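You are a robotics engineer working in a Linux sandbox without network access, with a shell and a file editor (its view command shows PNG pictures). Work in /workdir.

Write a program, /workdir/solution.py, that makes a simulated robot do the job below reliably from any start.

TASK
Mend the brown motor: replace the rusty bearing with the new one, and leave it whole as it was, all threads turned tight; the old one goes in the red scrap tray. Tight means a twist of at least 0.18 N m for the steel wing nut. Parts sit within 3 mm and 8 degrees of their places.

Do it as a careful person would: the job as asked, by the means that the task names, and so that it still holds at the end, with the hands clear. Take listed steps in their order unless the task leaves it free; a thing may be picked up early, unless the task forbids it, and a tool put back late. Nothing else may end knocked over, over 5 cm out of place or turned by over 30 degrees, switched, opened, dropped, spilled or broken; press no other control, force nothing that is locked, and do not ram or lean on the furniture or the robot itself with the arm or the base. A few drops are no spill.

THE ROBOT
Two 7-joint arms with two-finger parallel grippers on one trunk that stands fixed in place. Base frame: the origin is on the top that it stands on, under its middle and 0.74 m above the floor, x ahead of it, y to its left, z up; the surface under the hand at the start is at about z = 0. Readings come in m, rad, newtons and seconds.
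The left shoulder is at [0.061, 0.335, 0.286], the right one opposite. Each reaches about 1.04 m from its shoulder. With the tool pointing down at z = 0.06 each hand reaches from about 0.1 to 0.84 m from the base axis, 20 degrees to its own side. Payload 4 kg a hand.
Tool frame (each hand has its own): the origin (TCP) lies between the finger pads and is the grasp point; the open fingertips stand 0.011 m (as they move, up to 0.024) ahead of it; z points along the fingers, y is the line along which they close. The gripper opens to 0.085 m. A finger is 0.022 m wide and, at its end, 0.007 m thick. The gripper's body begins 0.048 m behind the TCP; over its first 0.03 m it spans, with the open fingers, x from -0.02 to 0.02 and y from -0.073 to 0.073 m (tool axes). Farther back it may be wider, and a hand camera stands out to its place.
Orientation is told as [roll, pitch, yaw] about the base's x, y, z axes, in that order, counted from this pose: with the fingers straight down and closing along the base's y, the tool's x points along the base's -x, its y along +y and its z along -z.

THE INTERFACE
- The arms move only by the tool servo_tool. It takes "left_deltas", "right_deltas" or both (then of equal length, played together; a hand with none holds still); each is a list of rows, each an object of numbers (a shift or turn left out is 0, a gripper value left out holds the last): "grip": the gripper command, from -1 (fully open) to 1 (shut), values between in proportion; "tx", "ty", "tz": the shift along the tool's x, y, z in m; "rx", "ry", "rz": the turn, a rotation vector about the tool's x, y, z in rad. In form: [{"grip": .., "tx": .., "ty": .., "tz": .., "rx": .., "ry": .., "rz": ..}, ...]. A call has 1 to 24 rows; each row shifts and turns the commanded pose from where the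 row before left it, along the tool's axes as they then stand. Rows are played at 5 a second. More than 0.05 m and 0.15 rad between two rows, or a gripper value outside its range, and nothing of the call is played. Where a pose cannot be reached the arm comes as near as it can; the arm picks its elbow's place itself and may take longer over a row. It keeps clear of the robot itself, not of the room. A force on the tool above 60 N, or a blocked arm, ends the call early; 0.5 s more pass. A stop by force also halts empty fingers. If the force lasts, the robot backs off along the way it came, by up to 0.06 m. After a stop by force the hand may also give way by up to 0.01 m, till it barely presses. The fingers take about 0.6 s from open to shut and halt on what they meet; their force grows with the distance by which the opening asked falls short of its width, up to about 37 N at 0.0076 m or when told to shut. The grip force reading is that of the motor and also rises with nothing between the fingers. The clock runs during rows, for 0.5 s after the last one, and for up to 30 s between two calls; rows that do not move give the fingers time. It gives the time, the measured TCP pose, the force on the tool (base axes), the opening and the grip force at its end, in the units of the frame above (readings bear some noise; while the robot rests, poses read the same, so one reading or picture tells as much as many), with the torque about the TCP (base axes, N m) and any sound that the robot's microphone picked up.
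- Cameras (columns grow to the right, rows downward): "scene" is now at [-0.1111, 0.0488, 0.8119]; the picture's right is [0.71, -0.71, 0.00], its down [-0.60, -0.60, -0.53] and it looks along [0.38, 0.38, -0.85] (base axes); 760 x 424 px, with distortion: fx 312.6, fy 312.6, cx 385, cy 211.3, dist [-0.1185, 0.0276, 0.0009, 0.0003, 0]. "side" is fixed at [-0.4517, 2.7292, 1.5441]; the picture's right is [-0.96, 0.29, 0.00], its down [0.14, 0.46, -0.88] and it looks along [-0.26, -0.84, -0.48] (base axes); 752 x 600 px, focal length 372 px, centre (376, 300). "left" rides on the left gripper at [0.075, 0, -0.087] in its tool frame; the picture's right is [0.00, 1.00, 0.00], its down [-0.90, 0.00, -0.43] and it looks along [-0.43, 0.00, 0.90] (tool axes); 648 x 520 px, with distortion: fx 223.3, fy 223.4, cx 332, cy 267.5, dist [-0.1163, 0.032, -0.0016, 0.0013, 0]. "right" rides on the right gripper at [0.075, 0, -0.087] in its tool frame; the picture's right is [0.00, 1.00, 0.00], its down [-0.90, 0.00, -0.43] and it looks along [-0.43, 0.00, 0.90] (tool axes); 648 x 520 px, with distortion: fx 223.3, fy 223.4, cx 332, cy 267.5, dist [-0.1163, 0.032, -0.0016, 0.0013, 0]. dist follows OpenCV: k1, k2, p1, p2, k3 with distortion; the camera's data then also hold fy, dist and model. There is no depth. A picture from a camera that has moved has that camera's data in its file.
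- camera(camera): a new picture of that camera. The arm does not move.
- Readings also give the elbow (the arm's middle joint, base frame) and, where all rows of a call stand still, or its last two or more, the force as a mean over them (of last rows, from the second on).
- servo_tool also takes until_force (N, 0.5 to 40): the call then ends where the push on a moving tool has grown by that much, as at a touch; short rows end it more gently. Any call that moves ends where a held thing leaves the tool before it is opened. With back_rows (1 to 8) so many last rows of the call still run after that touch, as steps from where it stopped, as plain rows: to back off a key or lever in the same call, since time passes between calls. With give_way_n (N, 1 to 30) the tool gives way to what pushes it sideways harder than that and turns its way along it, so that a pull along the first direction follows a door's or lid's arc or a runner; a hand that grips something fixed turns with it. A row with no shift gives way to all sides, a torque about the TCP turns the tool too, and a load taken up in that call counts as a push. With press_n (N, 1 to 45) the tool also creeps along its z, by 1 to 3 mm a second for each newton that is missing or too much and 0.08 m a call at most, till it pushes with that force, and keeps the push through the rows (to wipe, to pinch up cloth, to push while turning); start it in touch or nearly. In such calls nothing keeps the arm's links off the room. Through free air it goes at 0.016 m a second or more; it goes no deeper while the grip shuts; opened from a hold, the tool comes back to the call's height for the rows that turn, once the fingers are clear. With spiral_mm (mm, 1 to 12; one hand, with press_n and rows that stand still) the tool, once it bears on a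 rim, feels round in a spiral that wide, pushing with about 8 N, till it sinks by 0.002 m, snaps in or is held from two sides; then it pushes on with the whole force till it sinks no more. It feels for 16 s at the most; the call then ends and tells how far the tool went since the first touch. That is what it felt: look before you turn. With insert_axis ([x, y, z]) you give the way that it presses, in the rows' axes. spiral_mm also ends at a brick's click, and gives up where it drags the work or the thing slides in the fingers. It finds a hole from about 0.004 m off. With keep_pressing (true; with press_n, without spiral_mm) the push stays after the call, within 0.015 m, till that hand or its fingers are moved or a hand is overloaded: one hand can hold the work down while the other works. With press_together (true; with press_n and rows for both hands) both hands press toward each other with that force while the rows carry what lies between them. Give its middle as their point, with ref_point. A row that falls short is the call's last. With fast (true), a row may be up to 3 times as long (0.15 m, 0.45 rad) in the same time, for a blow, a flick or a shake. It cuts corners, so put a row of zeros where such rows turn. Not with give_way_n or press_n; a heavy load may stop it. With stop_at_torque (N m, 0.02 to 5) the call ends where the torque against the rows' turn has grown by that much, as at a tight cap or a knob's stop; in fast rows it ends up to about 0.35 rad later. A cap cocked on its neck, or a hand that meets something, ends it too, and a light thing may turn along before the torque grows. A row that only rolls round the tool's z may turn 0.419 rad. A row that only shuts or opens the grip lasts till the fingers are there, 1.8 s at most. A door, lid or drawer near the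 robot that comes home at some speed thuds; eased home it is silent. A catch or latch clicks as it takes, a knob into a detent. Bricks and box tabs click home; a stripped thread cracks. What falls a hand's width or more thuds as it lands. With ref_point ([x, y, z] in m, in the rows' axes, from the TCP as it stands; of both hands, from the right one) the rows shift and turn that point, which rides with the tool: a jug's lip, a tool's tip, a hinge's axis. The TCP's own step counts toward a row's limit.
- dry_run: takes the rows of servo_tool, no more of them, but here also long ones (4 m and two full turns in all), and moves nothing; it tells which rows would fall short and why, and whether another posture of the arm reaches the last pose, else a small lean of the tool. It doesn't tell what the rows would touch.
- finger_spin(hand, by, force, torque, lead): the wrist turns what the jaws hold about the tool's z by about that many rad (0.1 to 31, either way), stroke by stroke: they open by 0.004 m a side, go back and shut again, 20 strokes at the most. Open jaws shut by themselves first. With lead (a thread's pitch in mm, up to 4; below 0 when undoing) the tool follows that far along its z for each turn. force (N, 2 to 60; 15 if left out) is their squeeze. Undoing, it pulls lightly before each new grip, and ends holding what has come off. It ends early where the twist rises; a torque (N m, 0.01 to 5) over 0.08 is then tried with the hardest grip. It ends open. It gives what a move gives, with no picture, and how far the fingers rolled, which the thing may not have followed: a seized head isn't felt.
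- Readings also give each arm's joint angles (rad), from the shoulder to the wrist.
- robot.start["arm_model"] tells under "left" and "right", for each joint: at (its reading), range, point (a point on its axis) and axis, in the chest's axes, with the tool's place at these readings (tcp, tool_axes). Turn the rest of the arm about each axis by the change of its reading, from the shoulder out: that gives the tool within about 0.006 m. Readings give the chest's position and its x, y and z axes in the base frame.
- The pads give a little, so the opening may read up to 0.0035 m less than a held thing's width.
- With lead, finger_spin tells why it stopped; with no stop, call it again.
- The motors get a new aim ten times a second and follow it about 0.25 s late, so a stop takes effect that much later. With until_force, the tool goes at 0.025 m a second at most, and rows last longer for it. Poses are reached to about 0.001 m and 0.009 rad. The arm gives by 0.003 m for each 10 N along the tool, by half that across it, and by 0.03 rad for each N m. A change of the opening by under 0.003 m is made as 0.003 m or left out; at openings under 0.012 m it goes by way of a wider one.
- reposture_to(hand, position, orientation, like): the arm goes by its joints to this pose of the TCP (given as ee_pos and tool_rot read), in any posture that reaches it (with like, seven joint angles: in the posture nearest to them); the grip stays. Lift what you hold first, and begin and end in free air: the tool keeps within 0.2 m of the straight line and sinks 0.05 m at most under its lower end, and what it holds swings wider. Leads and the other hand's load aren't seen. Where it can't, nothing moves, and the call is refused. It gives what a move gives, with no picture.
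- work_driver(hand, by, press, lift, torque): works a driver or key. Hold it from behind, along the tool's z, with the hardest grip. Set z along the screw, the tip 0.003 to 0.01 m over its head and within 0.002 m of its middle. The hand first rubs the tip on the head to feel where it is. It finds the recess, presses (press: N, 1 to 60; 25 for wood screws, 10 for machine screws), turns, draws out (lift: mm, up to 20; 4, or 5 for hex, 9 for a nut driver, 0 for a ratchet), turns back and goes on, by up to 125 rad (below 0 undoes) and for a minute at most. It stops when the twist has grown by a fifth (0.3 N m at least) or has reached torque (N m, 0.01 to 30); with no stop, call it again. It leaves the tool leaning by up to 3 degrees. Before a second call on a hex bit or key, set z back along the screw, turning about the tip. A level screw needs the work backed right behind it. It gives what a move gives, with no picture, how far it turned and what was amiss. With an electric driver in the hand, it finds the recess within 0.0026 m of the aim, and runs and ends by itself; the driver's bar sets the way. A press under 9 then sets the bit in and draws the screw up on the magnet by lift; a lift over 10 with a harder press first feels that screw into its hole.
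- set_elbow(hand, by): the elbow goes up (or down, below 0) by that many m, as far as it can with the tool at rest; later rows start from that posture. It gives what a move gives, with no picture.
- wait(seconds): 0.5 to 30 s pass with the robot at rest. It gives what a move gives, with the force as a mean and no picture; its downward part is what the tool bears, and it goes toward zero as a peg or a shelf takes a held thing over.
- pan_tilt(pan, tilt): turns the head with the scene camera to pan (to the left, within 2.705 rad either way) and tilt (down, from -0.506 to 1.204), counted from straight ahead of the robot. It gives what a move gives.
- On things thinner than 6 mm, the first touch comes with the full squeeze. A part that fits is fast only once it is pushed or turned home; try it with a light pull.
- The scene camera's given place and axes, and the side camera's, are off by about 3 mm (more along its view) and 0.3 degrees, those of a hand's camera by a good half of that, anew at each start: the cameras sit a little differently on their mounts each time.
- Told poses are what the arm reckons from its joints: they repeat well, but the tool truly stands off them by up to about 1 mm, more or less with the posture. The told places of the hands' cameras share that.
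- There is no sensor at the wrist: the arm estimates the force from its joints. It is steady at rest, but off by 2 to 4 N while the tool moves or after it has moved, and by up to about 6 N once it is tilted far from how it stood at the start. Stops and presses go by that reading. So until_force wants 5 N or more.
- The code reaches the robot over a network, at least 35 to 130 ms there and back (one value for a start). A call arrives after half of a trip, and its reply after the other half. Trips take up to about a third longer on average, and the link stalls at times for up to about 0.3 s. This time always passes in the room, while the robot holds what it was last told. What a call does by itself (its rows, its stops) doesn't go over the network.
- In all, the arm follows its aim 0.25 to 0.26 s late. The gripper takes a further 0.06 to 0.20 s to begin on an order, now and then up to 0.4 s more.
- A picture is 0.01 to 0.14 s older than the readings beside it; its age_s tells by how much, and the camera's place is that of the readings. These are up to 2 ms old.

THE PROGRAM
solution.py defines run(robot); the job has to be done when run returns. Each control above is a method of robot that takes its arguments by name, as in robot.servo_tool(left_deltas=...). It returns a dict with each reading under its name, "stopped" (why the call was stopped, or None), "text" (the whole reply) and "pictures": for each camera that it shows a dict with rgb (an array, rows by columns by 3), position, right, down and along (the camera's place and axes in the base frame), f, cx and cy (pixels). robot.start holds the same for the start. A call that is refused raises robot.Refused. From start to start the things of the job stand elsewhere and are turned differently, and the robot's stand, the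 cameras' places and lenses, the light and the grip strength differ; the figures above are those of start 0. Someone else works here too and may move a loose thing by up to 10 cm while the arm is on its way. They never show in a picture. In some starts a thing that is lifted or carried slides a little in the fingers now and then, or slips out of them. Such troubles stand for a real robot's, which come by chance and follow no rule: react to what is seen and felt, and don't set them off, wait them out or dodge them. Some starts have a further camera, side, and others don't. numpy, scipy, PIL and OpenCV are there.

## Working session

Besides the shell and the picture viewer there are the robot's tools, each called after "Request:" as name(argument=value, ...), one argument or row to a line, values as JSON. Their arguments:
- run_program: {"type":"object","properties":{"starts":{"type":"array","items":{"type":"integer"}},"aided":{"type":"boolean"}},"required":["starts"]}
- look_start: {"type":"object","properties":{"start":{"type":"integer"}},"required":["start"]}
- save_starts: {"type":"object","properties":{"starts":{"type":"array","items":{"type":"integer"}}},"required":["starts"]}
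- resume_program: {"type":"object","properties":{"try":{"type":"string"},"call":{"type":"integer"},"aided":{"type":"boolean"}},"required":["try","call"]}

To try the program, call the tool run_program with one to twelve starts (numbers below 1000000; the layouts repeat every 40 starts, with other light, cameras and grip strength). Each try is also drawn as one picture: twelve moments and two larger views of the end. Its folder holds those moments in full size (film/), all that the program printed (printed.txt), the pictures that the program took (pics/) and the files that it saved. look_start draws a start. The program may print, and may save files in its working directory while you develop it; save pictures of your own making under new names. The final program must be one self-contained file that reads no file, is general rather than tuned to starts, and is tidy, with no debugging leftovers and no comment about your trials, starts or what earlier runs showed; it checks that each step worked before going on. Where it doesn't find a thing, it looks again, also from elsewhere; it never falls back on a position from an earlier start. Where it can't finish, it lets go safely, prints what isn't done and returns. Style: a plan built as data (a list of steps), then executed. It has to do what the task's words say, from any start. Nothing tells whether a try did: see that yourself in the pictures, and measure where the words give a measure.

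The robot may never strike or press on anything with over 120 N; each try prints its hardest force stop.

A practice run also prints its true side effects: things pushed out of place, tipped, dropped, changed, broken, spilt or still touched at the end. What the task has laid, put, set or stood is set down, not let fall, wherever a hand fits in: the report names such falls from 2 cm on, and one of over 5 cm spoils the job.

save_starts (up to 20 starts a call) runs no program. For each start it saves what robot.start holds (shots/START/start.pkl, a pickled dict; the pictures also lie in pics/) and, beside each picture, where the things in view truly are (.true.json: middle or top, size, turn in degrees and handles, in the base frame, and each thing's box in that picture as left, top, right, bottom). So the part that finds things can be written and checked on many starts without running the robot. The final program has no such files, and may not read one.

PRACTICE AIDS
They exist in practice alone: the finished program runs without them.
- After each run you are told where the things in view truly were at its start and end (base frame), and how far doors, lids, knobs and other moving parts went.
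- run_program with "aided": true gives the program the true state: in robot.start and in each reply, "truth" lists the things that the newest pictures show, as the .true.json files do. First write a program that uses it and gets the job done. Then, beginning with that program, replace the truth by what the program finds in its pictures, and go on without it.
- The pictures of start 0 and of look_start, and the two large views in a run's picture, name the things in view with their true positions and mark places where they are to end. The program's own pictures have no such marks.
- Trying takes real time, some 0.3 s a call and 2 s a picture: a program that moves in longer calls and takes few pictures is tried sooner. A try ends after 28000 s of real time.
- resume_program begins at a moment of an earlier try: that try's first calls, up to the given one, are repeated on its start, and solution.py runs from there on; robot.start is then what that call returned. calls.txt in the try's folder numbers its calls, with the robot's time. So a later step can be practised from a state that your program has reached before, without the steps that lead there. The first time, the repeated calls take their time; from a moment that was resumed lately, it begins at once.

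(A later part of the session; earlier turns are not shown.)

```bash
cd /workdir && cat src/a_vision.py
```

```text
"""Mend the brown motor: swap its rusty bearing for the new one and close it up tight.

The left arm does the work, guided by its hand camera and by touch.
Lengths are in metres, angles in radians, places in the base frame.
"""
from collections import namedtuple
from dataclasses import dataclass, field
from itertools import islice, product

import cv2
import numpy as np
from scipy.ndimage import gaussian_filter
from scipy.optimize import least_squares
from scipy.spatial.transform import Rotation

UP = np.array([0.0, 0.0, 1.0])
THIRD = 2 * np.pi / 3

# ------------------------------------------------------------------ geometry


def polar(radius, angle):
    angle = np.asarray(angle, float)
    return radius * np.stack([np.cos(angle), np.sin(angle), 0 * angle], -1)


def at_height(point, z):
    return np.array([point[0], point[1], z])


def apart(a, b):
    """Distance seen from above."""
    return np.linalg.norm(np.asarray(a)[..., :2] - np.asarray(b)[..., :2], axis=-1)


def way(start, end):
    """The level direction from start to end."""
    return at_height(end - start, 0) / apart(start, end)


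def angle_of(direction):
    return np.arctan2(direction[1], direction[0])


def nearest_alike(angle, near, period):
    return angle + period * np.round((near - angle) / period)


def tilt_of(axis):
    return np.arccos(np.clip(axis[2], -1, 1))


def plane_axes(axis):
    first = np.cross([0.0, 1.0, 0.0], axis)
    first /= np.linalg.norm(first)
    return first, np.cross(axis, first)


def plane_grid(centre, axis, count, step):
    first, second = plane_axes(axis)
    line = np.arange(-count, count + 1) * step
    return centre + line[None, :, None] * first + line[:, None, None] * second


def leaning(tilt, heading):
    """The rotation that tips an upright thing toward heading and lays its x axis across that way."""
    return Rotation.from_euler("xz", [tilt, heading + np.pi / 2])


def rounds(*circles):
    """Points on circles, each a radius and a height, about the z axis."""
    return np.vstack([polar(radius, np.arange(24) * np.pi / 12) + height * UP for radius, height in circles])


def leaning_axes(tilts, count):
    return [np.cos(tilt) * UP + polar(np.sin(tilt), side)
            for tilt in tilts for side in np.arange(count) * 2 * np.pi / count]


# ------------------------------------------------------------------ what the things are like

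BOARD_TOP = 0.009
BOARD_MIDDLE = np.array([0.0, -0.015])      # along and across the board, from the motor's axis
BOARD_HALF = np.array([0.35, 0.17])
BOARD_COLOUR = np.array([180.0, 148.0, 95.0])
TRAY_SIDE, TRAY_FLOOR, TRAY_RIM = 0.11, 0.013, 0.031
MOTOR_RADIUS, FLANGE_HEIGHT, SHAFT_TOP = 0.096, 0.046, 0.13
DOME_RADIUS, STATOR_RADIUS = 0.048, 0.057
STUD_CIRCLE, STUD_TOP = 0.0864, 0.0648
THREAD_PITCH, THREAD_LENGTH = 0.001, 0.006
WING = np.array([(radius, side, height) for side in (-1.5, 1.5) for radius, height in (
    (6, 2.5), (10, 4), (13, 8), (14.5, 13), (14.3, 17), (12, 18), (8.8, 14), (6, 8))]) / 1000

# A round thing is found by the mean of a picture feature over rings about its axis (bands),
# and measured by the circles at which a feature rises or falls outward (edges).
Band = namedtuple("Band", "feature inner outer weight")
Edge = namedtuple("Edge", "feature radius height rise")
Pose = namedtuple("Pose", "foot axis score heading", defaults=[0.0])
# A thing that can lie on its side is also found by its shape: the convex solids that make it up,
# the feature in which it stands out, and the tilts at which it can rest.
# Its waist is the height over the foot, and the width, at which it is then taken.
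Shape = namedtuple("Shape", "solids feature tilts waist width reversible", defaults=[False])


@dataclass(frozen=True, eq=False)
class Kind:
    radius: float
    outline: tuple          # radii and heights of cylinders that hold it
    face: float             # height over the foot of the plane in which the bands lie
    bands: tuple = ()
    edges: tuple = ()
    shape: Shape = None
    seat: float = 0.0       # height of the foot in the whole motor
    entry: float = 0.0      # height of the foot at which it meets its shaft or stud
    hang: float = 0.0       # how far under the TCP the foot is held
    width: float = 0.0      # between the pads
    gap: float = 0.0        # opening with which the fingers pass it
    squeeze: float = 0.0    # opening asked for to hold it


MOTOR = Kind(
    radius=MOTOR_RADIUS, outline=((MOTOR_RADIUS, STUD_TOP), (0.008, SHAFT_TOP)), face=0.0, seat=0.0484,
    bands=(Band("light", 0.057, 0.065, 1), Band("light", 0.068, 0.080, -1)),
    edges=(Edge("blue", 0.0660, 0.0, -1), Edge("blue", 0.0559, 0.0, 1)))
COVER = Kind(
    radius=MOTOR_RADIUS, outline=((MOTOR_RADIUS, 0.018), (0.048, 0.036), (0.025, 0.048)),
    face=0.0171, seat=0.048, entry=0.086,
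    hang=0.052, width=0.045, gap=0.07,
    bands=(Band("green", 0.0485, 0.052, 1), Band("green", 0.036, 0.046, -0.5),
           Band("green", 0.055, 0.090, -0.8), Band("green", 0.099, 0.106, 0.3)),
    edges=(Edge("gold", 0.0479, 0.0173, 1), Edge("gold", 0.0525, 0.0170, -1),
           Edge("gold", 0.0958, 0.0029, 1)))
CANOPY = Kind(
    radius=0.0275, outline=((0.0275, 0.024),), face=0.024, seat=0.096, entry=SHAFT_TOP,
    hang=0.032, width=0.053, gap=0.075, squeeze=0.045,
    bands=(Band("light", 0.025, 0.027, 1), Band("light", 0.029, 0.034, -0.7),
           Band("light", 0.018, 0.023, -0.3)),
    edges=(Edge("blue", 0.02726, 0.0242, -1), Edge("blue", 0.02474, 0.0242, 1)),
    shape=Shape([rounds((0.0175, 0), (0.0275, 0.024))], "pale", (0, 1.18, np.pi), 0.022, 0.053))
NEW_BEARING = Kind(
    radius=0.0175, outline=((0.0175, 0.011),), face=0.011, seat=0.068, entry=SHAFT_TOP,
    hang=0.025, width=0.034, gap=0.05,
    bands=(Band("light", 0.0080, 0.0102, 0.5), Band("light", 0.0113, 0.0136, -1),
           Band("light", 0.0147, 0.0168, 0.5),
           Band("grey", 0.008, 0.017, 0.5), Band("grey", 0.020, 0.025, -0.5)),
    edges=(Edge("blue", 0.01408, 0.0109, 1), Edge("blue", 0.01075, 0.0109, -1)),
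    shape=Shape([rounds((0.0175, 0), (0.0175, 0.011))], "pale", (0, np.pi / 2), 0.0055, 0.034, True))
RUSTY_BEARING = Kind(
    radius=0.0175, outline=((0.0175, 0.011),), face=0.011, seat=0.068, entry=SHAFT_TOP,
    hang=0.024, width=0.034, gap=0.05,
    bands=(Band("rust", 0.011, 0.0175, 0.6), Band("rust", 0.0175, 0.022, -0.6)),
    shape=NEW_BEARING.shape._replace(feature="rust"))
NUT = Kind(
    radius=0.0145, outline=((0.0145, 0.018),), face=0.008, seat=0.051, entry=STUD_TOP,
    hang=0.0245, width=0.0125, gap=0.024,
    shape=Shape([rounds((0.00635, 0), (0.00635, 0.008)), WING, WING * [-1, 1, 1]],
                "pale", (0, 2.06), 0.014, 0.029))
STUD_OR_NUT_BANDS = (Band("grey", 0.0, 0.005, 1), Band("grey", 0.007, 0.011, -1))
STUD_BANDS = (Band("grey", 0.0, 0.0028, 1), Band("grey", 0.0028, 0.0055, -1))
HOLE_BANDS = (Band("green", 0.0, 0.0032, 1), Band("green", 0.0036, 0.0065, -1))
CLEAR_BANDS, CLEAR_SHAPE = 0.2, 0.5         # scores from which a thing counts as seen

# ------------------------------------------------------------------ pictures


class View:
    """A picture of the hand camera, with its colours balanced and its mount error taken out."""

    FINGER_SLOPE = 0.085    # the fingers stand in the picture below this ray

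    def __init__(self, picture, mount, gains):
        self.rgb = (picture["rgb"] * gains).astype(np.float32)
        self.told_place = np.array(picture["position"], float)
        self.told_axes = Rotation.from_matrix(
            np.column_stack([picture["right"], picture["down"], picture["along"]])).as_matrix()
        self.focal = np.array([picture["f"], picture.get("fy", picture["f"])])
        self.middle = np.array([picture["cx"], picture["cy"]])
        self.lens = picture.get("dist", np.zeros(5))
        self.shows_hand = False
        self.motor = None       # where known, its flange hides what lies under it
        self.remount(mount)
        red, green, blue = np.log(cv2.GaussianBlur(self.rgb, (0, 0), 0.5) + 8).transpose(2, 0, 1)
        self.features = {
            "rgb": self.rgb,
            "blue": self.rgb[..., 2].copy(),
            "gold": self.rgb[..., 1] - 0.9 * self.rgb[..., 2],
            "light": blue.copy(),
            "grey": blue - red,
            "pale": np.clip((0.41 - np.hypot(red - green, green - blue)) / 0.2, 0, 1),
            "red": red - green,
            "yellow": green - blue,
            "green": 2 * green - red - blue,
            "crimson": np.clip((red + blue - 2 * green - 0.25) / 0.12, 0, 1),
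            "rust": np.clip(np.minimum(red - green - 0.3, green - blue - 0.2) / 0.3, 0, 1),
        }

    def remount(self, mount):
        self.place = self.told_place + self.told_axes @ mount[:3]
        self.axes = self.told_axes @ Rotation.from_rotvec(mount[3:]).as_matrix()

    def rays(self, points):
        local = (points - self.place) @ self.axes
        return np.clip(local / np.maximum(local[..., 2:], 1e-3), -4, 4)

    def pixels(self, points):
        x, y, _ = np.moveaxis(self.rays(points), -1, 0)
        k1, k2, p1, p2, k3 = self.lens
        r2 = x * x + y * y
        radial = 1 + r2 * (k1 + r2 * (k2 + r2 * k3))
        bent = np.stack([x * radial + 2 * p1 * x * y + p2 * (r2 + 2 * x * x),
                         y * radial + 2 * p2 * x * y + p1 * (r2 + 2 * y * y)], -1)
        return (bent * self.focal + self.middle).astype(np.float32)

    def sees(self, points):
        pixels = self.pixels(points)
        inside = np.all((pixels > 2) & (pixels < np.array(self.rgb.shape[1::-1]) - 3), -1)
        if self.motor is not None:
            share = (FLANGE_HEIGHT - points[..., 2:]) / (self.place[2] - points[..., 2:])
            inside &= (share[..., 0] < 0) | (apart(points + share * (self.place - points), self.motor) > MOTOR_RADIUS)
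        return inside & (self.shows_hand | (self.rays(points)[..., 1] < self.FINGER_SLOPE))

    def sample(self, feature, points):
        return cv2.remap(self.features[feature], self.pixels(points), None, cv2.INTER_CUBIC)

    def pixel_size(self, point):
        return np.linalg.norm(point - self.place) / self.focal[0]

    def band_scores(self, bands, centre, axis, span, step):
        """The points of a plane about centre, and how well the bands fit about each."""
        pad = int(max(band.outer for band in bands) / step) + 2
        points = plane_grid(centre, axis, int(span / step) + pad, step)
        seen = self.sees(points).astype(np.float32)
        radius = np.hypot(*np.mgrid[-pad:pad + 1, -pad:pad + 1]) * step
        samples = {name: self.sample(name, points) * seen for name in {b.feature for b in bands}}
        scores, shown = 0, True
        for band in bands:
            ring = (np.clip((radius - band.inner) / step + 0.5, 0, 1)
                    * np.clip((band.outer - radius) / step + 0.5, 0, 1))
            ring /= ring.sum()
            share = cv2.filter2D(seen, -1, ring)
            mean = cv2.filter2D(samples[band.feature], -1, ring) / np.maximum(share, 0.01)
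            scores, shown = scores + band.weight * mean, shown & (share > 0.6)
        return points[pad:-pad, pad:-pad], (scores * shown)[pad:-pad, pad:-pad]

    def shadow(self, solids, centre, count, step):
        """What solids hide of a level grid about centre."""
        mask = np.zeros((2 * count + 1, 2 * count + 1), np.uint8)
        for solid in solids:
            ways = solid - self.place
            hits = self.place + ways * (centre[2] - self.place[2]) / ways[:, 2:]
            corners = np.round(16 * ((hits - centre)[:, :2] / step + count)).astype(np.int32)
            cv2.fillConvexPoly(mask, cv2.convexHull(corners), 1, shift=4)
        return mask

    def trace(self, edge, foot, axis, reach, count):
        """The rays to an edge, looked for within reach of where it should be."""
        centre = foot + edge.height * axis
        step = self.pixel_size(centre) / 3
        radii = edge.radius + np.arange(-reach - 6 * step, reach + 6 * step, step)
        spokes = polar(1, np.arange(3 * count) * THIRD / count)[:, :2] @ np.array(plane_axes(axis))
        profiles = self.sample(edge.feature, centre + spokes[:, None] * radii[:, None])
        profiles = gaussian_filter(profiles, (1.2, 2), mode=("wrap", "nearest"))[::3]
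        slopes, radii = edge.rise * np.gradient(profiles, axis=1)[:, 5:-5], radii[5:-5]
        best = np.clip(slopes.argmax(1), 1, len(radii) - 2)
        before, peak, after = (slopes[np.arange(count), best + k] for k in (-1, 0, 1))
        shift = 0.5 * (before - after) / np.minimum(before - 2 * peak + after, -1e-9)
        points = centre + spokes[::3] * (radii[best] + step * np.clip(shift, -1, 1))[:, None]
        sharp = (peak >= np.maximum(before, after)) & (peak > 0.25 * np.percentile(peak, 75))
        return self.rays(points[sharp & (peak > 0) & self.sees(points)])

    def misses(self, rays, edge, foot, axis):
        """By how many pixels the rays miss the edge."""
        centre = foot + edge.height * axis
        ways = rays @ self.axes.T
        hits = self.place + ways * (((centre - self.place) @ axis) / (ways @ axis))[:, None]
        return (np.linalg.norm(hits - centre, axis=1) - edge.radius) / self.pixel_size(centre)


def best_match(views, bands, face, near, span, step, heights=None, axes=(UP,), allowed=None):
    """The pose about near at which the bands fit all views best."""
    best = Pose(np.array(near, float), UP, -np.inf)
    for height in [near[2]] if heights is None else heights:
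        for axis in axes:
            centre = at_height(near, height + face)
            maps = [view.band_scores(bands, centre, axis, span, step) for view in views]
            feet, scores = maps[0][0] - face * axis, np.mean([m[1] for m in maps], 0)
            if allowed is not None:
                scores = np.where(allowed(feet), scores, -np.inf)
            index = np.unravel_index(scores.argmax(), scores.shape)
            if scores[index] > best.score:
                best = Pose(feet[index], axis, float(scores[index]))
    return best


def match_leaning(views, kind, near, span):
    """The pose about near of a large round thing that may lean far, from the board up to the shaft's top."""
    pose = best_match(views, kind.bands, kind.face, near, span, 0.004, np.arange(0.01, SHAFT_TOP, 0.012),
                      leaning_axes((0.15, 0.35, 0.55, 0.75), 12))
    for size in (1, 1, 0.5, 0.25):
        middle, steps = pose.foot + kind.face * (pose.axis - UP), size * np.array([-1, 0, 1])
        turns = Rotation.from_rotvec(list(product(0.1 * steps, 0.1 * steps, [0])))
        pose = best_match(views, kind.bands, kind.face, middle, 0.006, 0.0015, middle[2] + 0.005 * steps,
                          turns.apply(pose.axis))
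    return pose


def match_shape(view, kind, near, span, step, stances):
    """The best of some tilts and headings for a thing that rests at near's height, and its place."""
    shape, best = kind.shape, Pose(near, UP, -np.inf)
    centre = near + kind.face * UP
    count, pad = int(span / step), int((1.3 * kind.radius + 0.004) / step)
    points = plane_grid(centre, UP, count + pad, step)
    sample = view.sample(shape.feature, points) * view.sees(points)
    brim = cv2.getStructuringElement(cv2.MORPH_ELLIPSE, (2 * int(0.003 / step) + 1,) * 2)
    for tilt, heading in stances:
        turn = leaning(tilt, heading)
        solids = [turn.apply(solid) for solid in shape.solids]
        corners = np.vstack(solids)
        foot = near - at_height(corners.mean(0), corners[:, 2].min())
        inside = view.shadow([solid + foot for solid in solids], centre, pad, step)
        around = cv2.dilate(inside, brim) - inside
        template = inside / inside.sum() - around / max(around.sum(), 1)
        scores = cv2.matchTemplate(sample, template.astype(np.float32), cv2.TM_CCORR)
        row, column = np.unravel_index(scores.argmax(), scores.shape)
        if scores[row, column] > best.score:
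            best = Pose(foot + step * np.array([column - count, row - count, 0]), turn.apply(UP),
                        float(scores[row, column]), heading)
    return best


def shape_middle(kind, pose):
    """The point under the middle of a thing, at the height on which it rests."""
    corners = pose.foot + leaning(tilt_of(pose.axis), pose.heading).apply(np.vstack(kind.shape.solids))
    return at_height(corners.mean(0), corners[:, 2].min())


def fit_shape(view, kind, near, span, tilts=None):
    """The pose of a thing that rests at near's height, in whichever way it can."""
    stances = product(tilts or kind.shape.tilts, np.arange(24) * np.pi / 12)
    rough = match_shape(view, kind, near, span, kind.radius / 20, stances)
    stances = product([tilt_of(rough.axis)], rough.heading + np.arange(-0.2, 0.21, 0.025))
    return match_shape(view, kind, shape_middle(kind, rough), 0.002, kind.radius / 70, stances)


def fit_edges(views, edges, pose, freedoms, count=90):
    """Refine a pose in its first freedoms of x, y, z and two tilts.

    The score is the share of the circles that was seen where the pose has them.
    """
    def posed(change):
        change = np.r_[change, np.zeros(6 - freedoms)]
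        return pose.foot + change[:3], Rotation.from_rotvec(30 * change[3:]).apply(pose.axis)

    def misses(change):
        foot, axis = posed(change)
        return np.concatenate([view.misses(rays, edge, foot, axis) for view, edge, rays in traces])

    change = np.zeros(freedoms)
    for reach in (0.002, 0.0013, 0.001):
        traces = [(view, edge, view.trace(edge, *posed(change), reach, count))
                  for view in views for edge in edges]
        if sum(len(rays) for _, _, rays in traces) < 20:
            return pose._replace(score=0.0)
        change = least_squares(misses, change, loss="cauchy", f_scale=0.4, x_scale=0.001).x
    return Pose(*posed(change), np.sum(np.abs(misses(change)) < 0.6) / (count * len(traces)))


def fit_mount(views, foot, mount):
    """The camera's mount error and the motor's place, from views of the closed motor."""
    traces = []
    for view in views:
        rough = best_match([view], COVER.bands, COVER.face, foot, 0.02, 0.001)
        own = fit_edges([view], COVER.edges, rough, 3)
        traces += [(view, edge, view.trace(edge, own.foot, UP, 0.001, 90)) for edge in COVER.edges]

    def misses(values):
        for view in views:
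            view.remount(values[:6])
        centre = at_height(values[6:], COVER.seat)
        return np.concatenate([view.misses(rays, edge, centre, UP) for view, edge, rays in traces]
                              + [values[:3] / 0.007, values[3:6] / 0.005])

    values = np.r_[mount, foot[:2]]
    for scale in (3.0, 0.5):
        values = least_squares(misses, values, loss="cauchy", f_scale=scale, x_scale=0.001).x
    return values[:6], at_height(values[6:], 0), np.median(np.abs(misses(values)))


def threefold_angle(view, bands, centre, axis=UP):
    """The angle of three like spots on the stud circle, and how clearly they show."""
    step = 0.0004
    _, scores = view.band_scores(bands, centre, axis, STUD_CIRCLE + 0.003, step)
    angles = np.arange(0, THIRD, 0.0005)
    spots = polar(STUD_CIRCLE / step, angles + THIRD * np.arange(3)[:, None])[..., :2]
    along = cv2.remap(scores, (spots + len(scores) // 2).astype(np.float32), None, cv2.INTER_CUBIC)
    total = np.clip(along, 0, None).sum(0)
    return angles[total.argmax()], total.max() - np.median(total)


def find_tray(view, near, span):
    """The middle of the red tray's floor, or None."""
    step = 0.002
    points = plane_grid(at_height(near, (TRAY_RIM + TRAY_FLOOR) / 2), UP, int(span / step), step)
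    seen = view.sees(points).astype(np.float32)
    sample = view.sample("crimson", points) * seen
    offsets = plane_grid(np.zeros(3), UP, int(0.9 * TRAY_SIDE / step), step)
    best, middle = 0.5, None
    for angle in np.arange(0, np.pi / 2, 0.05):
        beyond = np.abs(offsets @ polar(1, [angle, angle + np.pi / 2]).T).max(-1) - TRAY_SIDE / 2
        inside, around = (ring / ring.sum() for ring in (beyond < 0, np.abs(beyond - 0.006) < 0.006))
        scores = cv2.filter2D(sample, -1, inside - around) * (cv2.filter2D(seen, -1, inside) > 0.9)
        if scores.max() > best:
            best, middle = scores.max(), at_height(points.reshape(-1, 3)[scores.argmax()], TRAY_FLOOR)
    return middle


class Board:
    """The board that carries the motor, and a map of where it is bare."""

    STEP = 0.002

    def __init__(self, motor, views):
        """Turn the board's outline about the motor till it fits the wood in the views."""
        self.motor = at_height(motor, BOARD_TOP)
        self.points = plane_grid(self.motor, UP, int(0.42 / self.STEP), self.STEP)
        self.bare = np.zeros(self.points.shape[:2], bool)
        points = self.points[::2, ::2]
        votes = 0
        for view in views:
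            light = view.sample("light", points) > np.log(0.85 * BOARD_COLOUR[2])
            votes += view.sees(points) * ((light & self.looks_bare(view, points)) - 0.5)
        fits = {}
        for self.angle in np.radians(np.arange(0, 360, 0.5)):
            fits[self.angle] = votes[self.inset(points) > 0].sum()
        self.angle = max(fits, key=fits.get)

    @staticmethod
    def looks_bare(view, points):
        red, yellow = -np.diff(np.log(BOARD_COLOUR + 8))
        return ((np.abs(gaussian_filter(view.sample("red", points), 1) - red) < 0.1)
                & (np.abs(gaussian_filter(view.sample("yellow", points), 1) - yellow) < 0.13))

    def point(self, along, across):
        return self.motor + polar(along, self.angle) + polar(across, self.angle + np.pi / 2)

    def inset(self, points):
        """How far inside the board's outline the points lie."""
        local = (points - self.motor) @ polar(1, [self.angle, self.angle + np.pi / 2]).T
        return np.min(BOARD_HALF - np.abs(local - BOARD_MIDDLE), -1)

    def update(self, view):
        below = apart(self.points, view.place) < 0.75 * (view.place[2] - BOARD_TOP)
        fresh = below & view.sees(self.points)
        self.bare[fresh] = self.looks_bare(view, self.points)[fresh]

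    def room(self, discs, but=None):
        """For each map point, the distance to the nearest disc or thing seen on the board."""
        free = self.bare | (self.inset(self.points) < 0.008)
        if but is not None:
            free |= apart(self.points, but[0]) < but[1]
        for centre, radius in discs:
            free &= apart(self.points, centre) > radius
        return cv2.distanceTransform(free.astype(np.uint8), cv2.DIST_L2, 5) * self.STEP

    def read(self, grid, points):
        cells = np.round((points - self.points[0, 0])[..., :2] / self.STEP).astype(int)
        cells = np.clip(cells, 0, len(grid) - 1)
        return grid[cells[..., 1], cells[..., 0]]


def find_motor(view, near, span):
    """The closed motor's place and the gains that balance the colours by the board round it."""
    rough = best_match([view], COVER.bands, COVER.face, at_height(near, COVER.seat), span, 0.002)
    pose = fit_edges([view], COVER.edges, rough, 3)
    if pose.score < 0.3 or abs(pose.foot[2] - COVER.seat) > 0.015:
        return None, None
    around = at_height(pose.foot, BOARD_TOP) + np.stack(
        [polar(radius, np.arange(0, 2 * np.pi, 0.05)) for radius in (0.125, 0.135, 0.145)])
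    colour = np.median(view.sample("rgb", around)[view.sees(around)], 0)
    return at_height(pose.foot, 0), BOARD_COLOUR / colour
```

```bash
cd /workdir && cat src/z_dev.py dev/chaos.py dev/ed.py build.sh brief.sh sec.sh; ls dev runs
```

```text
# ================= dev logging (not part of the final program)
import builtins, pickle, time, traceback, os
_log = open('log.txt', 'w')
_state = {'n': 0, 'pic': 0, 'truth': {}, 'job': None}
def _f(x):
    if isinstance(x, Pose): return f'P({_f(x.foot)} t{np.degrees(tilt_of(x.axis * np.sign(x.axis[2]))):.1f}@{np.degrees(np.arctan2(x.axis[1], x.axis[0])):.0f} s{x.score:.2f} h{np.degrees(x.heading):.0f})'
    if isinstance(x, Part): return x.name
    if isinstance(x, Kind): return '.'
    if isinstance(x, View): return f'v{x.n}'
    if isinstance(x, np.ndarray) and x.shape == (3,): return '[' + ' '.join(f'{v*1e3:.1f}' for v in x) + ']'
    if isinstance(x, np.ndarray) and x.size > 6: return '.'
    if isinstance(x, (tuple, list)): return '(' + ' '.join(_f(v) for v in x) + ')' if len(x) < 7 and not (x and isinstance(x[0], (Band, Edge))) else '.'
    if isinstance(x, (float, np.floating)): return f'{x:.4f}'
    if callable(x): return '.'
    return str(x)
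def log(*a): builtins.print(*a, file=_log, flush=True)
def print(*a):
    log('!!', *a); builtins.print(*[str(x)[:110] for x in a])
class _Proxy:
    def __init__(s, r): s.r = r; s.start = r.start; s.Refused = r.Refused; s.note(r.start)
    def note(s, rep):
        out = []
        tcp = np.array(rep['left_ee_pos'])
        for i, t in enumerate(rep.get('truth') or []):
            if 'centre' not in t or 'tilt' not in t or 'board' in t['name'] or 'coil' in t['name'] or 'shirt' in t['name']: continue
            c = np.array(t['centre']); key = t['name']
            L = _state['truth'].setdefault(key, [])
            if key == 'steel wing nut' and len(L) < 3 and all(np.linalg.norm(c - o[0]) > 0.03 for o in L) or not L:
                L.append([c, t['tilt'], c - tcp, t['yaw']]); continue
            o = min(L, key=lambda o: min(np.linalg.norm(c - o[0]), np.linalg.norm(c - tcp - o[2]) + 0.001))
            moved = np.abs(c - o[0]).max() > 0.0011 or abs(t['tilt'] - o[1]) > 1.5
            relm = np.abs(c - tcp - o[2]).max() > 0.0016 or abs(t['tilt'] - o[1]) > 1.5
            if moved and relm or ('motor' in key and 'cover' not in key and abs(t['yaw'] - o[3]) > 0.5):
                out.append(f"{key.split()[0][:3]+key.split()[-1][:3]}{_f(c)}t{t['tilt']}y{t['yaw']:.0f} rel{_f(c - tcp)}")
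            if moved or abs(t['yaw'] - o[3]) > 0.5: o[0], o[1], o[3] = c, t['tilt'], t['yaw']
            o[2] = c - tcp
        return ' T:' + ' '.join(out) if out else ''
    def __getattr__(s, name):
        def call(**kw):
            t0 = time.time()
            rep = _state['chaos'](s.r, name, kw) if 'chaos' in _state else getattr(s.r, name)(**kw)
            _state['n'] += 1
            if name == 'dry_run':
                log(f"  #{_state['n']} DRY {rep['text'][:150]!r}"); return rep
            if name == 'camera':
                _state['pic'] += 1
                h = _state['job'].hand
                rep = {**h.reading, **rep}
                pic = dict(rep['pictures'][kw['camera']], tcp=rep['left_ee_pos'], rot=rep['left_tool_rot'], opening=rep['left_opening'], truth=rep.get('truth'), mount=h.mount, gains=h.gains)
                pic['png'] = cv2.imencode('.png', pic.pop('rgb'))[1]
                pickle.dump(pic, open(f"v{_state['pic']}.pkl", 'wb'))
                log(f"  #{_state['n']} PIC v{_state['pic']}" + s.note(rep))
                return rep
            if name == 'wait' and kw['seconds'] == 0.5:
                t = s.note(rep)
                if t: log(t)
                return rep
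            rows = kw.get('left_deltas', [])
            opt = ' '.join(f'{k[:6]}={v}' for k, v in kw.items() if k != 'left_deltas')
            extra = [x[:90] for x in rep['text'].split('\n') if x and not x.startswith(('left_', 'right_', 'chest', 'head', 'time', 'pictures', 'left joints allow', 'stopped', 'truth', 'stops so far'))]
            st = rep['stopped'] or ''
            st = 'TOUCH' if 'changed by as much' in st else st[:90]
            r = rep['left_tool_rot']
            log(f"  #{_state['n']} {rep['time']:.0f}s {len(rows)}r {opt} {_f(np.array(rep['left_ee_pos']))} r{r[0]*1e3:.0f},{r[1]*1e3:.0f},{r[2]:.3f} F{rep['left_ft_force'][0]:.0f},{rep['left_ft_force'][1]:.0f},{rep['left_ft_force'][2]:.0f} M{rep['left_moment'][2]:.2f} o{rep['left_opening']*1e3:.1f} J{','.join(f'{a:.1f}' for a in np.array(rep['left_joint angles'])[[0, 1, 2, 6]])} {st} {extra or ''}" + s.note(rep))
            return rep
        return call
def _wrap(owner, name, before=False):
    fn = owner[name] if isinstance(owner, dict) else getattr(owner, name)
    def w(*a, **k):
        args = ' '.join(_f(x) for x in a if not isinstance(x, (Job, Hand)))
        if before: log(f' >{name} {args}')
        r = fn(*a, **k)
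        if not before: log(f' ={name} {args} -> {_f(r)}')
        return r
    if isinstance(owner, dict): owner[name] = w
    else: setattr(owner, name, w)
_vi = View.__init__
def _vinit(s, *a): _vi(s, *a); s.n = _state['pic']
View.__init__ = _vinit
for _n in ('fit_edges', 'best_match', 'fit_mount', 'threefold_angle', 'fit_shape', 'find_tray', 'match_leaning'): _wrap(globals(), _n)
for _n in ('free_spot', 'grip_yaw', 'comes_free', 'hemmed_in'): _wrap(Job, _n)
for _n in ('close_on', 'lay_down', 'locate', 'hold_over_shaft', 'slide_home', 'recover', 'pull_tight', 'pinch', 'stand_up', 'draw_out'): _wrap(Job, _n, True)
_wrap(Hand, 'settle', True); _wrap(Hand, 'unwind', True)
_ji = Job.__init__
def _jinit(s, robot): _ji(s, robot); _state['job'] = s
Job.__init__ = _jinit
_co = carry_out
def carry_out(robot, job, step):
    log(f"STEP {step.text} at call {_state['n']} cpu {time.process_time():.0f}")
    st = {k: v for k, v in job.__dict__.items() if k not in ('hand', 'board', 'parts', 'load', 'load_pose')}
    st.update(feet={n: p.foot for n, p in job.parts.items()}, mount=job.hand.mount, gains=job.hand.gains, easy=job.hand.easy_yaw, board=job.board and job.board.__dict__['angle'], call=_state['n'])
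    pickle.dump(st, open(f'state{PLAN.index(step)}.pkl', 'wb'))
    return _co(robot, job, step)
_run = run
def run(robot):
    t0 = time.time()
    try: _run(_Proxy(robot))
    except Exception:
        log(traceback.format_exc()); builtins.print(traceback.format_exc()[-500:])
    log('real', time.time() - t0)


# ---- dev: let carried parts fall at random moments, to exercise the recovery
_rng = np.random.default_rng(int.from_bytes(os.urandom(4), 'little'))
_c = {'load': None, 'left': None, 'count': 0, 'done': set()}
_P = {'cover': 0.15, 'canopy': 0.25, 'rusty': 0.9, 'new': 0.6, 'nut': 0.35}
def _chaos(r, name, kw):
    job = _state['job']; load = job and job.load
    if load is not _c['load']:
        _c['load'], _c['left'] = load, None
        if load:
            key = (load.name, job.on_motor(load.foot))
            p = [v for k, v in _P.items() if k in load.name][0]
            if key not in _c['done'] and _c['count'] < 5 and _rng.random() < p:
                _c['left'] = int(_rng.integers(7, 20) if key[1] else _rng.integers(8, 30))
            _c['done'].add(key)
    rows = kw.get('left_deltas')
    if name != 'servo_tool' or _c['left'] is None or len(kw) > 1 or any('grip' in x for x in rows):
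        return getattr(r, name)(**kw)
    if _c['left'] >= len(rows):
        _c['left'] -= len(rows); return r.servo_tool(**kw)
    k = _c['left']; _c['left'] = None; _c['count'] += 1
    new = [dict(x) for x in rows[:k + 3]]
    new[k].update(job.hand.grip_row(job.hand.opening + 0.006))
    r.servo_tool(left_deltas=new); _state['n'] += 1
    rep = dict(r.servo_tool(left_deltas=[job.hand.grip_row(load.kind.squeeze)]))
    rep['stopped'] = 'CHAOS: the held thing left the tool'
    log('CHAOS', load.name, 'row', k, _f(np.array(rep['left_ee_pos'])))
    return rep
_state['chaos'] = _chaos
class F:
    def __init__(s,n): s.p='/workdir/src/'+n+'.py'; s.s=open(s.p).read()
    def sub(s,a,b):
        assert s.s.count(a)==1,(s.s.count(a),a); s.s=s.s.replace(a,b); s.w()
    def between(s,a,b,new):
        assert s.s.count(a)==1,(s.s.count(a),a)
        i=s.s.index(a); j=s.s.index(b,i+1); s.s=s.s[:i]+new+s.s[j:]; s.w()
    def w(s): open(s.p,'w').write(s.s)
V,H,J,D=F('a_vision'),F('b_hand'),F('c_job'),F('z_dev')
#!/bin/bash
cd /workdir
cat src/a_vision.py src/b_hand.py src/c_job.py > solution.py
[ "$1" = dev ] && cat src/z_dev.py >> solution.py
[ -n "$2" ] && cat "$2" >> solution.py
python3 -c "import ast;ast.parse(open('solution.py').read())" && wc -l solution.py
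#!/bin/bash
# brief.sh run : steps, recovery ops and truth changes
grep -E '^STEP|^!!|^DROP|^READY|^UNDER|>pinch|>stand_up|>draw_out|hemmed.*True|CHAOS|T:' runs/$1/log.txt | sed -E 's/^  #([0-9]+) .* T:/   #\1 T:/; s/ rel\[[^]]*\]//g; s/\.0([] ])/\1/g; s/ at call//; s/ cpu.*//; s/first wing nut/nut/' | cut -c1-${2:-130}
#!/bin/bash
# sec.sh run pattern [maxlines] : log of one step
awk -v p="$2" '/^STEP/{on=($0~p)} on' runs/$1/log.txt | cut -c1-${4:-190} | head -${3:-200}
dev:
chaos.py
ed.py
exp_drop.py
exp_drop2.py
exp_post.py
exp_touch.py
lib.py
mock.py
mounts.pkl
slides.py
t1.py
t2.py
t3.py
t4.py
t5.pkl
t5.py
t6.py
t7.py
t8.py
t_spot.py
traystat.py
traystat2.py
traytest.py
trayviews.pkl
u1.py
vis0.py
x_settle.py

runs:
002_start1
004_start0
005_start0
006_start0
007_start0
008_start0
008_start1
008_start3
009_start1
010_start10
010_start11
010_start12
010_start13
010_start14
010_start2
010_start4
010_start5
010_start6
010_start7
010_start8
010_start9
011_start0
011_start11
011_start19
011_start2
012_start0
012_start11
012_start2
013_start0
014_start0
015_start0
015_start11
015_start2
016_start10
016_start12
016_start15
016_start16
016_start19
016_start20
016_start23
016_start28
016_start3
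016_start30
016_start4
016_start5
017_start0
017_start1
017_start11
017_start15
017_start5
017_start6
018_start11
018_start14
018_start15
018_start19
018_start30
018_start5
018_start7
018_start8
019_start1
019_start13
019_start17
019_start18
019_start2
019_start21
019_start22
019_start24
019_start6
019_start9
020_start11
020_start25
020_start26
020_start27
020_start29
020_start31
021_start25
021_start26
021_start27
021_start28
021_start29
021_start31
021_start32
021_start33
021_start34
021_start35
022_start12
022_start3
022_start36
022_start37
022_start38
022_start39
023_start15
023_start36
023_start39
024_start15
024_start28
024_start32
024_start35
024_start36
024_start37
024_start38
024_start39
025_start10
025_start11
025_start14
025_start15
025_start18
025_start2
025_start21
025_start23
025_start28
025_start7
026_start140
026_start141
026_start143
026_start144
026_start145
026_start146
026_start148
026_start149
026_start152
026_start153
026_start155
026_start156
027_start141
027_start144
```

```bash
cd /workdir && cp -r src src_bak8 && grep -n -E '>draw_out|>pinch|>settle|!!' runs/026_start143/log.txt | tail -40 | cut -c1-200; grep -n -A14 '>draw_out' runs/026_start143/log.txt | head -50 | cut -c1-260
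```

```text
598: >settle [500.1 667.5 73.5] .
613: >settle [520.3 589.1 165.9] .
615: >settle [520.3 589.1 159.9] .
665: >settle [433.6 378.8 86.0] .
668: >settle [433.6 378.8 61.0] .
682: >settle [520.1 589.1 193.8] .
684: >settle [520.1 589.1 143.8] .
733: >settle [542.9 743.4 58.5] .
735: >settle [542.9 743.4 33.5] .
741:!! set the first wing nut on its stud: CHAOS: the held thing left the tool
744:!! freeing the hand: the first wing nut slipped out
777: >draw_out first wing nut P([548.8 676.9 9.0] t0.0@0 s0.81 h120)
778: >pinch first wing nut P([548.8 676.9 9.0] t0.0@0 s0.81 h120) -5.0175 -0.5000 [5.6 17.8 0.0]
782: >settle [562.5 725.2 90.0] .
787:!! set the first wing nut on its stud: the arm does not get to its place
816: >draw_out first wing nut P([548.1 676.6 9.0] t0.0@0 s0.76 h126)
817: >pinch first wing nut P([548.1 676.6 9.0] t0.0@0 s0.76 h126) -5.0145 -0.5000 [5.8 18.6 0.0]
821: >settle [562.3 725.9 89.9] .
826:!! set the first wing nut on its stud: the arm does not get to its place
855: >draw_out first wing nut P([548.2 676.6 9.0] t0.0@0 s0.76 h120)
856: >pinch first wing nut P([548.2 676.6 9.0] t0.0@0 s0.76 h120) -5.0143 -0.5000 [5.7 18.4 0.0]
860: >settle [562.2 725.8 89.9] .
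865:!! set the first wing nut on its stud: the arm does not get to its place
894: >draw_out first wing nut P([548.1 676.6 9.0] t0.0@0 s0.76 h132)
895: >pinch first wing nut P([548.1 676.6 9.0] t0.0@0 s0.76 h132) -5.0129 -0.5000 [5.7 18.3 0.0]
899: >settle [562.0 725.6 89.9] .
904:!! set the first wing nut on its stud: the arm does not get to its place
933: >draw_out first wing nut P([547.6 676.4 9.0] t0.0@0 s0.75 h131)
934: >pinch first wing nut P([547.6 676.4 9.0] t0.0@0 s0.75 h131) -5.0096 -0.5000 [5.7 18.5 0.0]
938: >settle [561.7 726.0 89.8] .
943:!! set the first wing nut on its stud: the arm does not get to its place
972: >draw_out first wing nut P([546.9 675.1 9.0] t0.0@0 s0.72 h134)
973: >pinch first wing nut P([546.9 675.1 9.0] t0.0@0 s0.72 h134) -5.0069 -0.5000 [6.1 20.2 0.0]
977: >settle [561.8 726.6 89.7] .
982:!! set the first wing nut on its stud: the arm does not get to its place
1011: >draw_out first wing nut P([547.5 676.9 9.0] t0.0@0 s0.69 h124)
1012: >pinch first wing nut P([547.5 676.9 9.0] t0.0@0 s0.69 h124) -5.0071 -0.5000 [5.5 18.1 0.0]
1016: >settle [561.1 725.9 89.9] .
1021:!! set the first wing nut on its stud: the arm does not get to its place
1026:!! Not done: set the first wing nut on its stud; turn the first wing nut tight; set the second wing nut on its stud; turn the second wing nut tight; set the third wing nut on its stud; turn the t
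777: >draw_out first wing nut P([548.8 676.9 9.0] t0.0@0 s0.81 h120)
778- >pinch first wing nut P([548.8 676.9 9.0] t0.0@0 s0.81 h120) -5.0175 -0.5000 [5.6 17.8 0.0]
779-  #501 903s 1r  [503.6 763.7 174.9] r0,-3,-3.031 F1,0,0 M0.06 o42.9 J-1.0,0.9,-0.6,0.4  
780-  #502 906s 6r  [503.5 763.2 174.8] r-2,-1,1.267 F1,1,-1 M-0.07 o42.9 J-1.2,1.1,-1.2,2.2  
781-  #503 908s 9r  [561.5 724.0 89.3] r-16,361,1.258 F1,0,-1 M0.17 o42.9 J-0.8,1.4,-1.1,2.5  ['left hand out of reach, approached as far as the arm can: row 7 (row 7: joint 4 at its end']
782- >settle [562.5 725.2 90.0] .
783-  #504 909s 2r  [561.0 723.6 89.8] r-16,361,1.258 F1,-1,-0 M-0.05 o42.9 J-0.8,1.4,-1.1,2.5  ['left hand out of reach, approached as far as the arm can: row 1 (row 1: joint 4 at its end']
784-  #505 910s 2r  [560.3 722.4 89.4] r-23,372,1.255 F1,-0,0 M-0.01 o42.9 J-0.8,1.4,-1.1,2.5  ['left hand out of reach, approached as far as the arm can: row 1 (row 1: joint 4 at its end']
785-  #506 910s 2r  [559.6 722.3 89.4] r-23,372,1.257 F1,1,-1 M0.06 o42.9 J-0.8,1.4,-1.1,2.5  ['left hand out of reach, approached as far as the arm can: row 1 (row 1: joint 4 at its end']
786-  #507 911s 2r  [559.4 722.1 89.6] r-21,377,1.259 F1,0,-2 M0.06 o42.9 J-0.8,1.5,-1.1,2.6  ['left hand out of reach, approached as far as the arm can: row 1 (row 1: joint 4 at its end']
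787-!! set the first wing nut on its stud: the arm does not get to its place
788- >recover 
789-  #509 913s 1r  [559.5 722.0 89.6] r-21,377,1.257 F1,0,-2 M0.06 o54.7 J-0.8,1.5,-1.1,2.6  
790-  #510 914s 4r  [558.6 723.3 94.3] r-23,375,1.258 F1,0,-2 M0.03 o54.7 J-0.8,1.4,-1.1,2.6  ['left hand out of reach, approached as far as the arm can: row 1 (row 1: joint 4 at its end']
791-  #511 921s 5r  [557.5 720.8 126.9] r-26,368,1.262 F2,-1,-2 M-0.10 o54.7 J-0.8,1.4,-0.8,2.6  ['left hand out of reach, approached as far as the arm can: row 3 (row 3: joint 4, 6 at its ']
--
816: >draw_out first wing nut P([548.1 676.6 9.0] t0.0@0 s0.76 h126)
817- >pinch first wing nut P([548.1 676.6 9.0] t0.0@0 s0.76 h126) -5.0145 -0.5000 [5.8 18.6 0.0]
818-  #522 938s 1r  [503.3 763.7 175.3] r0,6,-3.030 F-1,1,1 M0.03 o42.9 J-1.0,0.9,-0.7,0.4  
819-  #523 940s 6r  [503.3 764.3 175.6] r-7,-2,1.271 F1,-0,2 M0.03 o42.9 J-1.1,1.1,-1.1,2.2  
820-  #524 943s 9r  [562.3 725.2 90.0] r-23,360,1.262 F-0,1,-2 M0.17 o42.9 J-0.8,1.4,-1.0,2.5  ['left hand out of reach, approached as far as the arm can: row 7 (row 7: joint 4 at its end']
821- >settle [562.3 725.9 89.9] .
822-  #525 943s 2r  [561.5 724.4 89.5] r-19,367,1.263 F1,-0,-3 M0.13 o42.9 J-0.8,1.5,-1.0,2.6  ['left hand out of reach, approached as far as the arm can: row 1 (row 1: joint 4 at its end']
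823-  #526 944s 2r  [560.5 724.2 90.3] r-19,367,1.263 F2,0,-1 M0.03 o42.9 J-0.8,1.4,-1.0,2.5  ['left hand out of reach, approached as far as the arm can: row 1 (row 1: joint 4 at its end']
824-  #527 945s 2r  [560.0 723.5 90.3] r-26,377,1.261 F3,-1,-0 M-0.04 o42.9 J-0.8,1.5,-1.0,2.6  ['left hand out of reach, approached as far as the arm can: row 1 (row 1: joint 4 at its end']
825-  #528 946s 2r  [559.3 722.5 90.2] r-24,378,1.262 F2,-0,-0 M-0.07 o42.9 J-0.8,1.4,-1.0,2.5  ['left hand out of reach, approached as far as the arm can: row 1 (row 1: joint 4 at its end']
826-!! set the first wing nut on its stud: the arm does not get to its place
827- >recover 
828-  #530 948s 1r  [559.4 722.6 90.2] r-24,378,1.262 F2,-0,-0 M-0.07 o54.7 J-0.8,1.4,-1.0,2.5  
829-  #531 948s 4r  [559.1 724.0 93.9] r-26,375,1.264 F1,0,-1 M0.06 o54.7 J-0.8,1.4,-1.0,2.6  ['left hand out of reach, approached as far as the arm can: row 1 (row 1: joint 4 at its end']
830-  #532 955s 5r  [557.7 721.9 125.9] r-33,369,1.260 F3,-1,-2 M-0.03 o54.7 J-0.8,1.4,-0.7,2.6  ['left hand out of reach, approached as far as the arm can: row 3 (row 3: joint 4, 6 at its ']
--
855: >draw_out first wing nut P([548.2 676.6 9.0] t0.0@0 s0.76 h120)
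856- >pinch first wing nut P([548.2 676.6 9.0] t0.0@0 s0.76 h120) -5.0143 -0.5000 [5.7 18.4 0.0]
857-  #543 971s 1r  [503.5 763.5 174.8] r2,3,-3.030 F-0,-1,-2 M0.04 o42.9 J-1.0,0.9,-0.6,0.4  
858-  #544 974s 6r  [503.5 763.6 174.7] r-4,-3,1.269 F2,-0,-0 M0.08 o42.9 J-1.2,1.1,-1.2,2.2  
859-  #545 976s 10r  [561.9 724.3 89.5] r-15,363,1.265 F2,1,0 M0.03 o42.9 J-0.8,1.5,-1.1,2.5  ['left hand out of reach, approached as far as the arm can: row 8 (row 8: joint 4 at its end']
860- >settle [562.2 725.8 89.9] .
861-  #546 977s 2r  [560.4 724.5 89.9] r-16,361,1.265 F1,0,-1 M-0.07 o42.9 J-0.8,1.4,-1.1,2.5  ['left hand out of reach, approached as far as the arm can: row 1 (row 1: joint 4 at its end']
862-  #547 978s 2r  [560.0 723.1 89.7] r-23,374,1.262 F1,1,-2 M-0.02 o42.9 J-0.8,1.4,-1.1,2.5  ['left hand out of reach, approached as far as the arm can: row 1 (row 1: joint 4 at its end']
863-  #548 979s 2r  [559.9 723.4 89.8] r-23,372,1.262 F1,1,-2 M-0.02 o42.9 J-0.8,1.4,-1.1,2.5  ['left hand out of reach, approached as far as the arm can: row 1 (row 1: joint 4 at its end']
864-  #549 980s 2r  [559.2 722.8 88.9] r-21,379,1.263 F-0,-0,-1 M0.18 o42.9 J-0.8,1.5,-1.1,2.6  ['left hand out of reach, approached as far as the arm can: row 1 (row 1: joint 4 at its end']
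865-!! set the first wing nut on its stud: the arm does not get to its place
866- >recover 
867-  #551 982s 1r  [559.3 722.5 88.7] r-21,379,1.263 F-0,-0,-1 M0.19 o54.7 J-0.8,1.5,-1.1,2.6  
868-  #552 983s 4r  [558.2 724.0 95.1] r-22,377,1.263 F2,-1,-2 M-0.05 o54.7 J-0.8,1.4,-1.1,2.6  ['left hand out of reach, approached as far as the arm can: row 1 (row 1: joint 4 at its end']
869-  #553 986s 4r  [559.3 723.6 133.1] r-37,356,1.262 F0,0,-1 M0.05 o54.7 J-0.8,1.4,-1.4,2.5  ['left hand out of reach, approached as far as the arm can: row 3 (row 3: joint 4, 6 at its ']
--
894: >draw_out first wing nut P([548.1 676.6 9.0] t0.0@0 s0.76 h132)
895- >pinch first wing nut P([548.1 676.6 9.0] t0.0@0 s0.76 h132) -5.0129 -0.5000 [5.7 18.3 0.0]
```

```bash
cd /workdir && ./brief.sh 026_start146 150 | head -90
```

```text
STEP find the motor 0
STEP take the canopy off 33
STEP take the nut off 56
STEP take the second wing nut off 104
   #118 T:ceimot[484 555 71]t0y-134
   #120 T:ceimot[484 555 71]t0y-135
   #121 T:ceimot[484 555 71]t0y-134
   #126 T:ceimot[484 555 71]t0y-135
   #127 T:ceimot[484 555 71]t0y-134
   #128 T:ceimot[484 555 71]t0y-135
   #129 T:ceimot[484 555 71]t0y-134
   #134 T:ceimot[484 555 71]t0y-135
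CHAOS second wing nut row 1 [388.7 455.3 100.1]
   #156 T:stenut[328 510 15]t118y-109
!! take the second wing nut off: CHAOS: the held thing left the tool
 T:stenut[367 440 18]t0y161
!! freeing the hand: the second wing nut slipped out
STEP take the third wing nut off 174
STEP make room for the cover 221
STEP take the cover off 228
STEP lay the rusty bearing in the red tray 251
CHAOS rusty bearing row 9 [352.2 477.8 130.3]
   #268 T:rusbea[366 483 15]t180y14
!! lay the rusty bearing in the red tray: CHAOS: the held thing left the tool
!! freeing the hand: the rusty bearing slipped out
   #293 T:rusbea[273 423 38]t176y34
   #294 T:rusbea[272 423 18]t180y34
STEP see that it lies there 296
STEP fit the new bearing 299
STEP put the cover back 344
STEP set the nut on its stud 387
CHAOS nut row 10 [462.8 577.3 165.4]
   #405 T:stenut[401 546 57]t90y-5 stenut[328 510 15]t118y-109
!! set the nut on its stud: CHAOS: the held thing left the tool
 T:stenut[401 546 57]t90y-5 stenut[328 510 15]t118y-109
   #407 T:stenut[401 546 57]t90y-5 stenut[328 510 15]t118y-109
!! freeing the hand: the nut slipped out
 T:stenut[401 546 57]t90y-5 stenut[328 510 15]t118y-109
   #409 T:stenut[401 546 57]t90y-5 stenut[328 510 15]t118y-109
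   #410 T:stenut[401 546 57]t90y-5 stenut[328 510 15]t118y-109
   #411 T:stenut[401 546 57]t90y-5 stenut[328 510 15]t118y-109
 T:stenut[401 546 57]t90y-5 stenut[328 510 15]t118y-109
   #413 T:stenut[401 546 57]t90y-5 stenut[328 510 15]t118y-109
   #414 T:stenut[401 546 57]t90y-5 stenut[328 510 15]t118y-109
 T:stenut[401 546 57]t90y-5 stenut[328 510 15]t118y-109
   #416 T:stenut[401 546 57]t90y-5 stenut[328 510 15]t118y-109
   #417 T:stenut[401 546 57]t90y-5 stenut[328 510 15]t118y-109
 T:stenut[401 546 57]t90y-5 stenut[328 510 15]t118y-109
   #419 T:stenut[401 546 57]t90y-5 stenut[328 510 15]t118y-109
   #420 T:stenut[401 546 57]t90y-5 stenut[328 510 15]t118y-109
 T:stenut[401 546 57]t90y-5 stenut[328 510 15]t118y-109
   #422 T:stenut[401 546 57]t90y-5 stenut[328 510 15]t118y-109
 >stand_up nut P([400.2 553.1 60.8] t62.0@-90 s0.72 h270)
   #423 T:stenut[401 546 57]t90y-5 stenut[328 510 15]t118y-109
 T:stenut[401 546 57]t90y-5 stenut[328 510 15]t118y-109
   #425 T:stenut[401 546 57]t90y-5 stenut[328 510 15]t118y-109
   #426 T:stenut[401 546 57]t90y-5 stenut[328 510 15]t118y-109
 T:stenut[401 546 57]t90y-5 stenut[328 510 15]t118y-109
   #428 T:stenut[401 546 57]t90y-5 stenut[328 510 15]t118y-109
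 >pinch nut P([400.2 553.1 60.8] t62.0@-90 s0.72 h270) -4.7124
   #430 T:stenut[401 546 57]t90y-5 stenut[328 510 15]t118y-109
   #431 T:stenut[401 546 57]t90y-5 stenut[328 510 15]t118y-109
   #432 T:stenut[401 546 57]t90y-5
   #436 T:motcov[484 554 72]t0y-134 stenut[397 544 57]t90y3 ceimot[484 554 71]t0y-134
!! set the nut on its stud: stopped in row 4 (left hand): the held thing left the tool; the commanded pose is now the measured one
!! freeing the hand: the nut slipped out
 >stand_up nut P([395.1 551.4 60.8] t62.0@-79 s0.72 h281)
 >pinch nut P([395.1 551.4 60.8] t62.0@-79 s0.72 h281) -4.5124
   #468 T:stenut[394 549 57]t90y-34
!! set the nut on its stud: the fingers missed the first wing nut
 >draw_out nut P([397.3 552.1 9] t0.0@0 s0.51 h93)
 >pinch nut P([397.3 552.1 9] t0.0@0 s0.51 h93) -3.1188 -0.5000 [-24.8 -0.6 0]
   #495 T:stenut[388 538 51]t138y-130
   #496 T:stenut[372 475 15]t118y-50 stenut[329 510 15]t118y-109
   #497 T:stenut[372 475 15]t118y-50 stenut[329 510 15]t118y-109
!! set the nut on its stud: the fingers missed the first wing nut
 T:stenut[372 475 15]t118y-50 stenut[329 510 15]t118y-109
   #499 T:stenut[372 475 15]t118y-50 stenut[329 510 15]t118y-109
   #500 T:stenut[372 475 15]t118y-50 stenut[329 510 15]t118y-109
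   #501 T:stenut[372 475 15]t118y-50 stenut[329 510 15]t118y-109
   #502 T:stenut[372 475 15]t118y-50 stenut[329 510 15]t118y-109
 T:stenut[372 475 15]t118y-50 stenut[329 510 15]t118y-109
   #504 T:stenut[372 475 15]t118y-50 stenut[329 510 15]t118y-109
   #505 T:stenut[372 475 15]t118y-50 stenut[329 510 15]t118y-109
 T:stenut[372 475 15]t118y-50 stenut[329 510 15]t118y-109
   #507 T:stenut[372 475 15]t118y-50 stenut[329 510 15]t118y-109
   #508 T:stenut[372 475 15]t118y-50 stenut[329 510 15]t118y-109
 T:stenut[372 475 15]t118y-50 stenut[329 510 15]t118y-109
   #510 T:stenut[372 475 15]t118y-50 stenut[329 510 15]t118y-109
   #511 T:stenut[372 475 15]t118y-50 stenut[329 510 15]t118y-109
```

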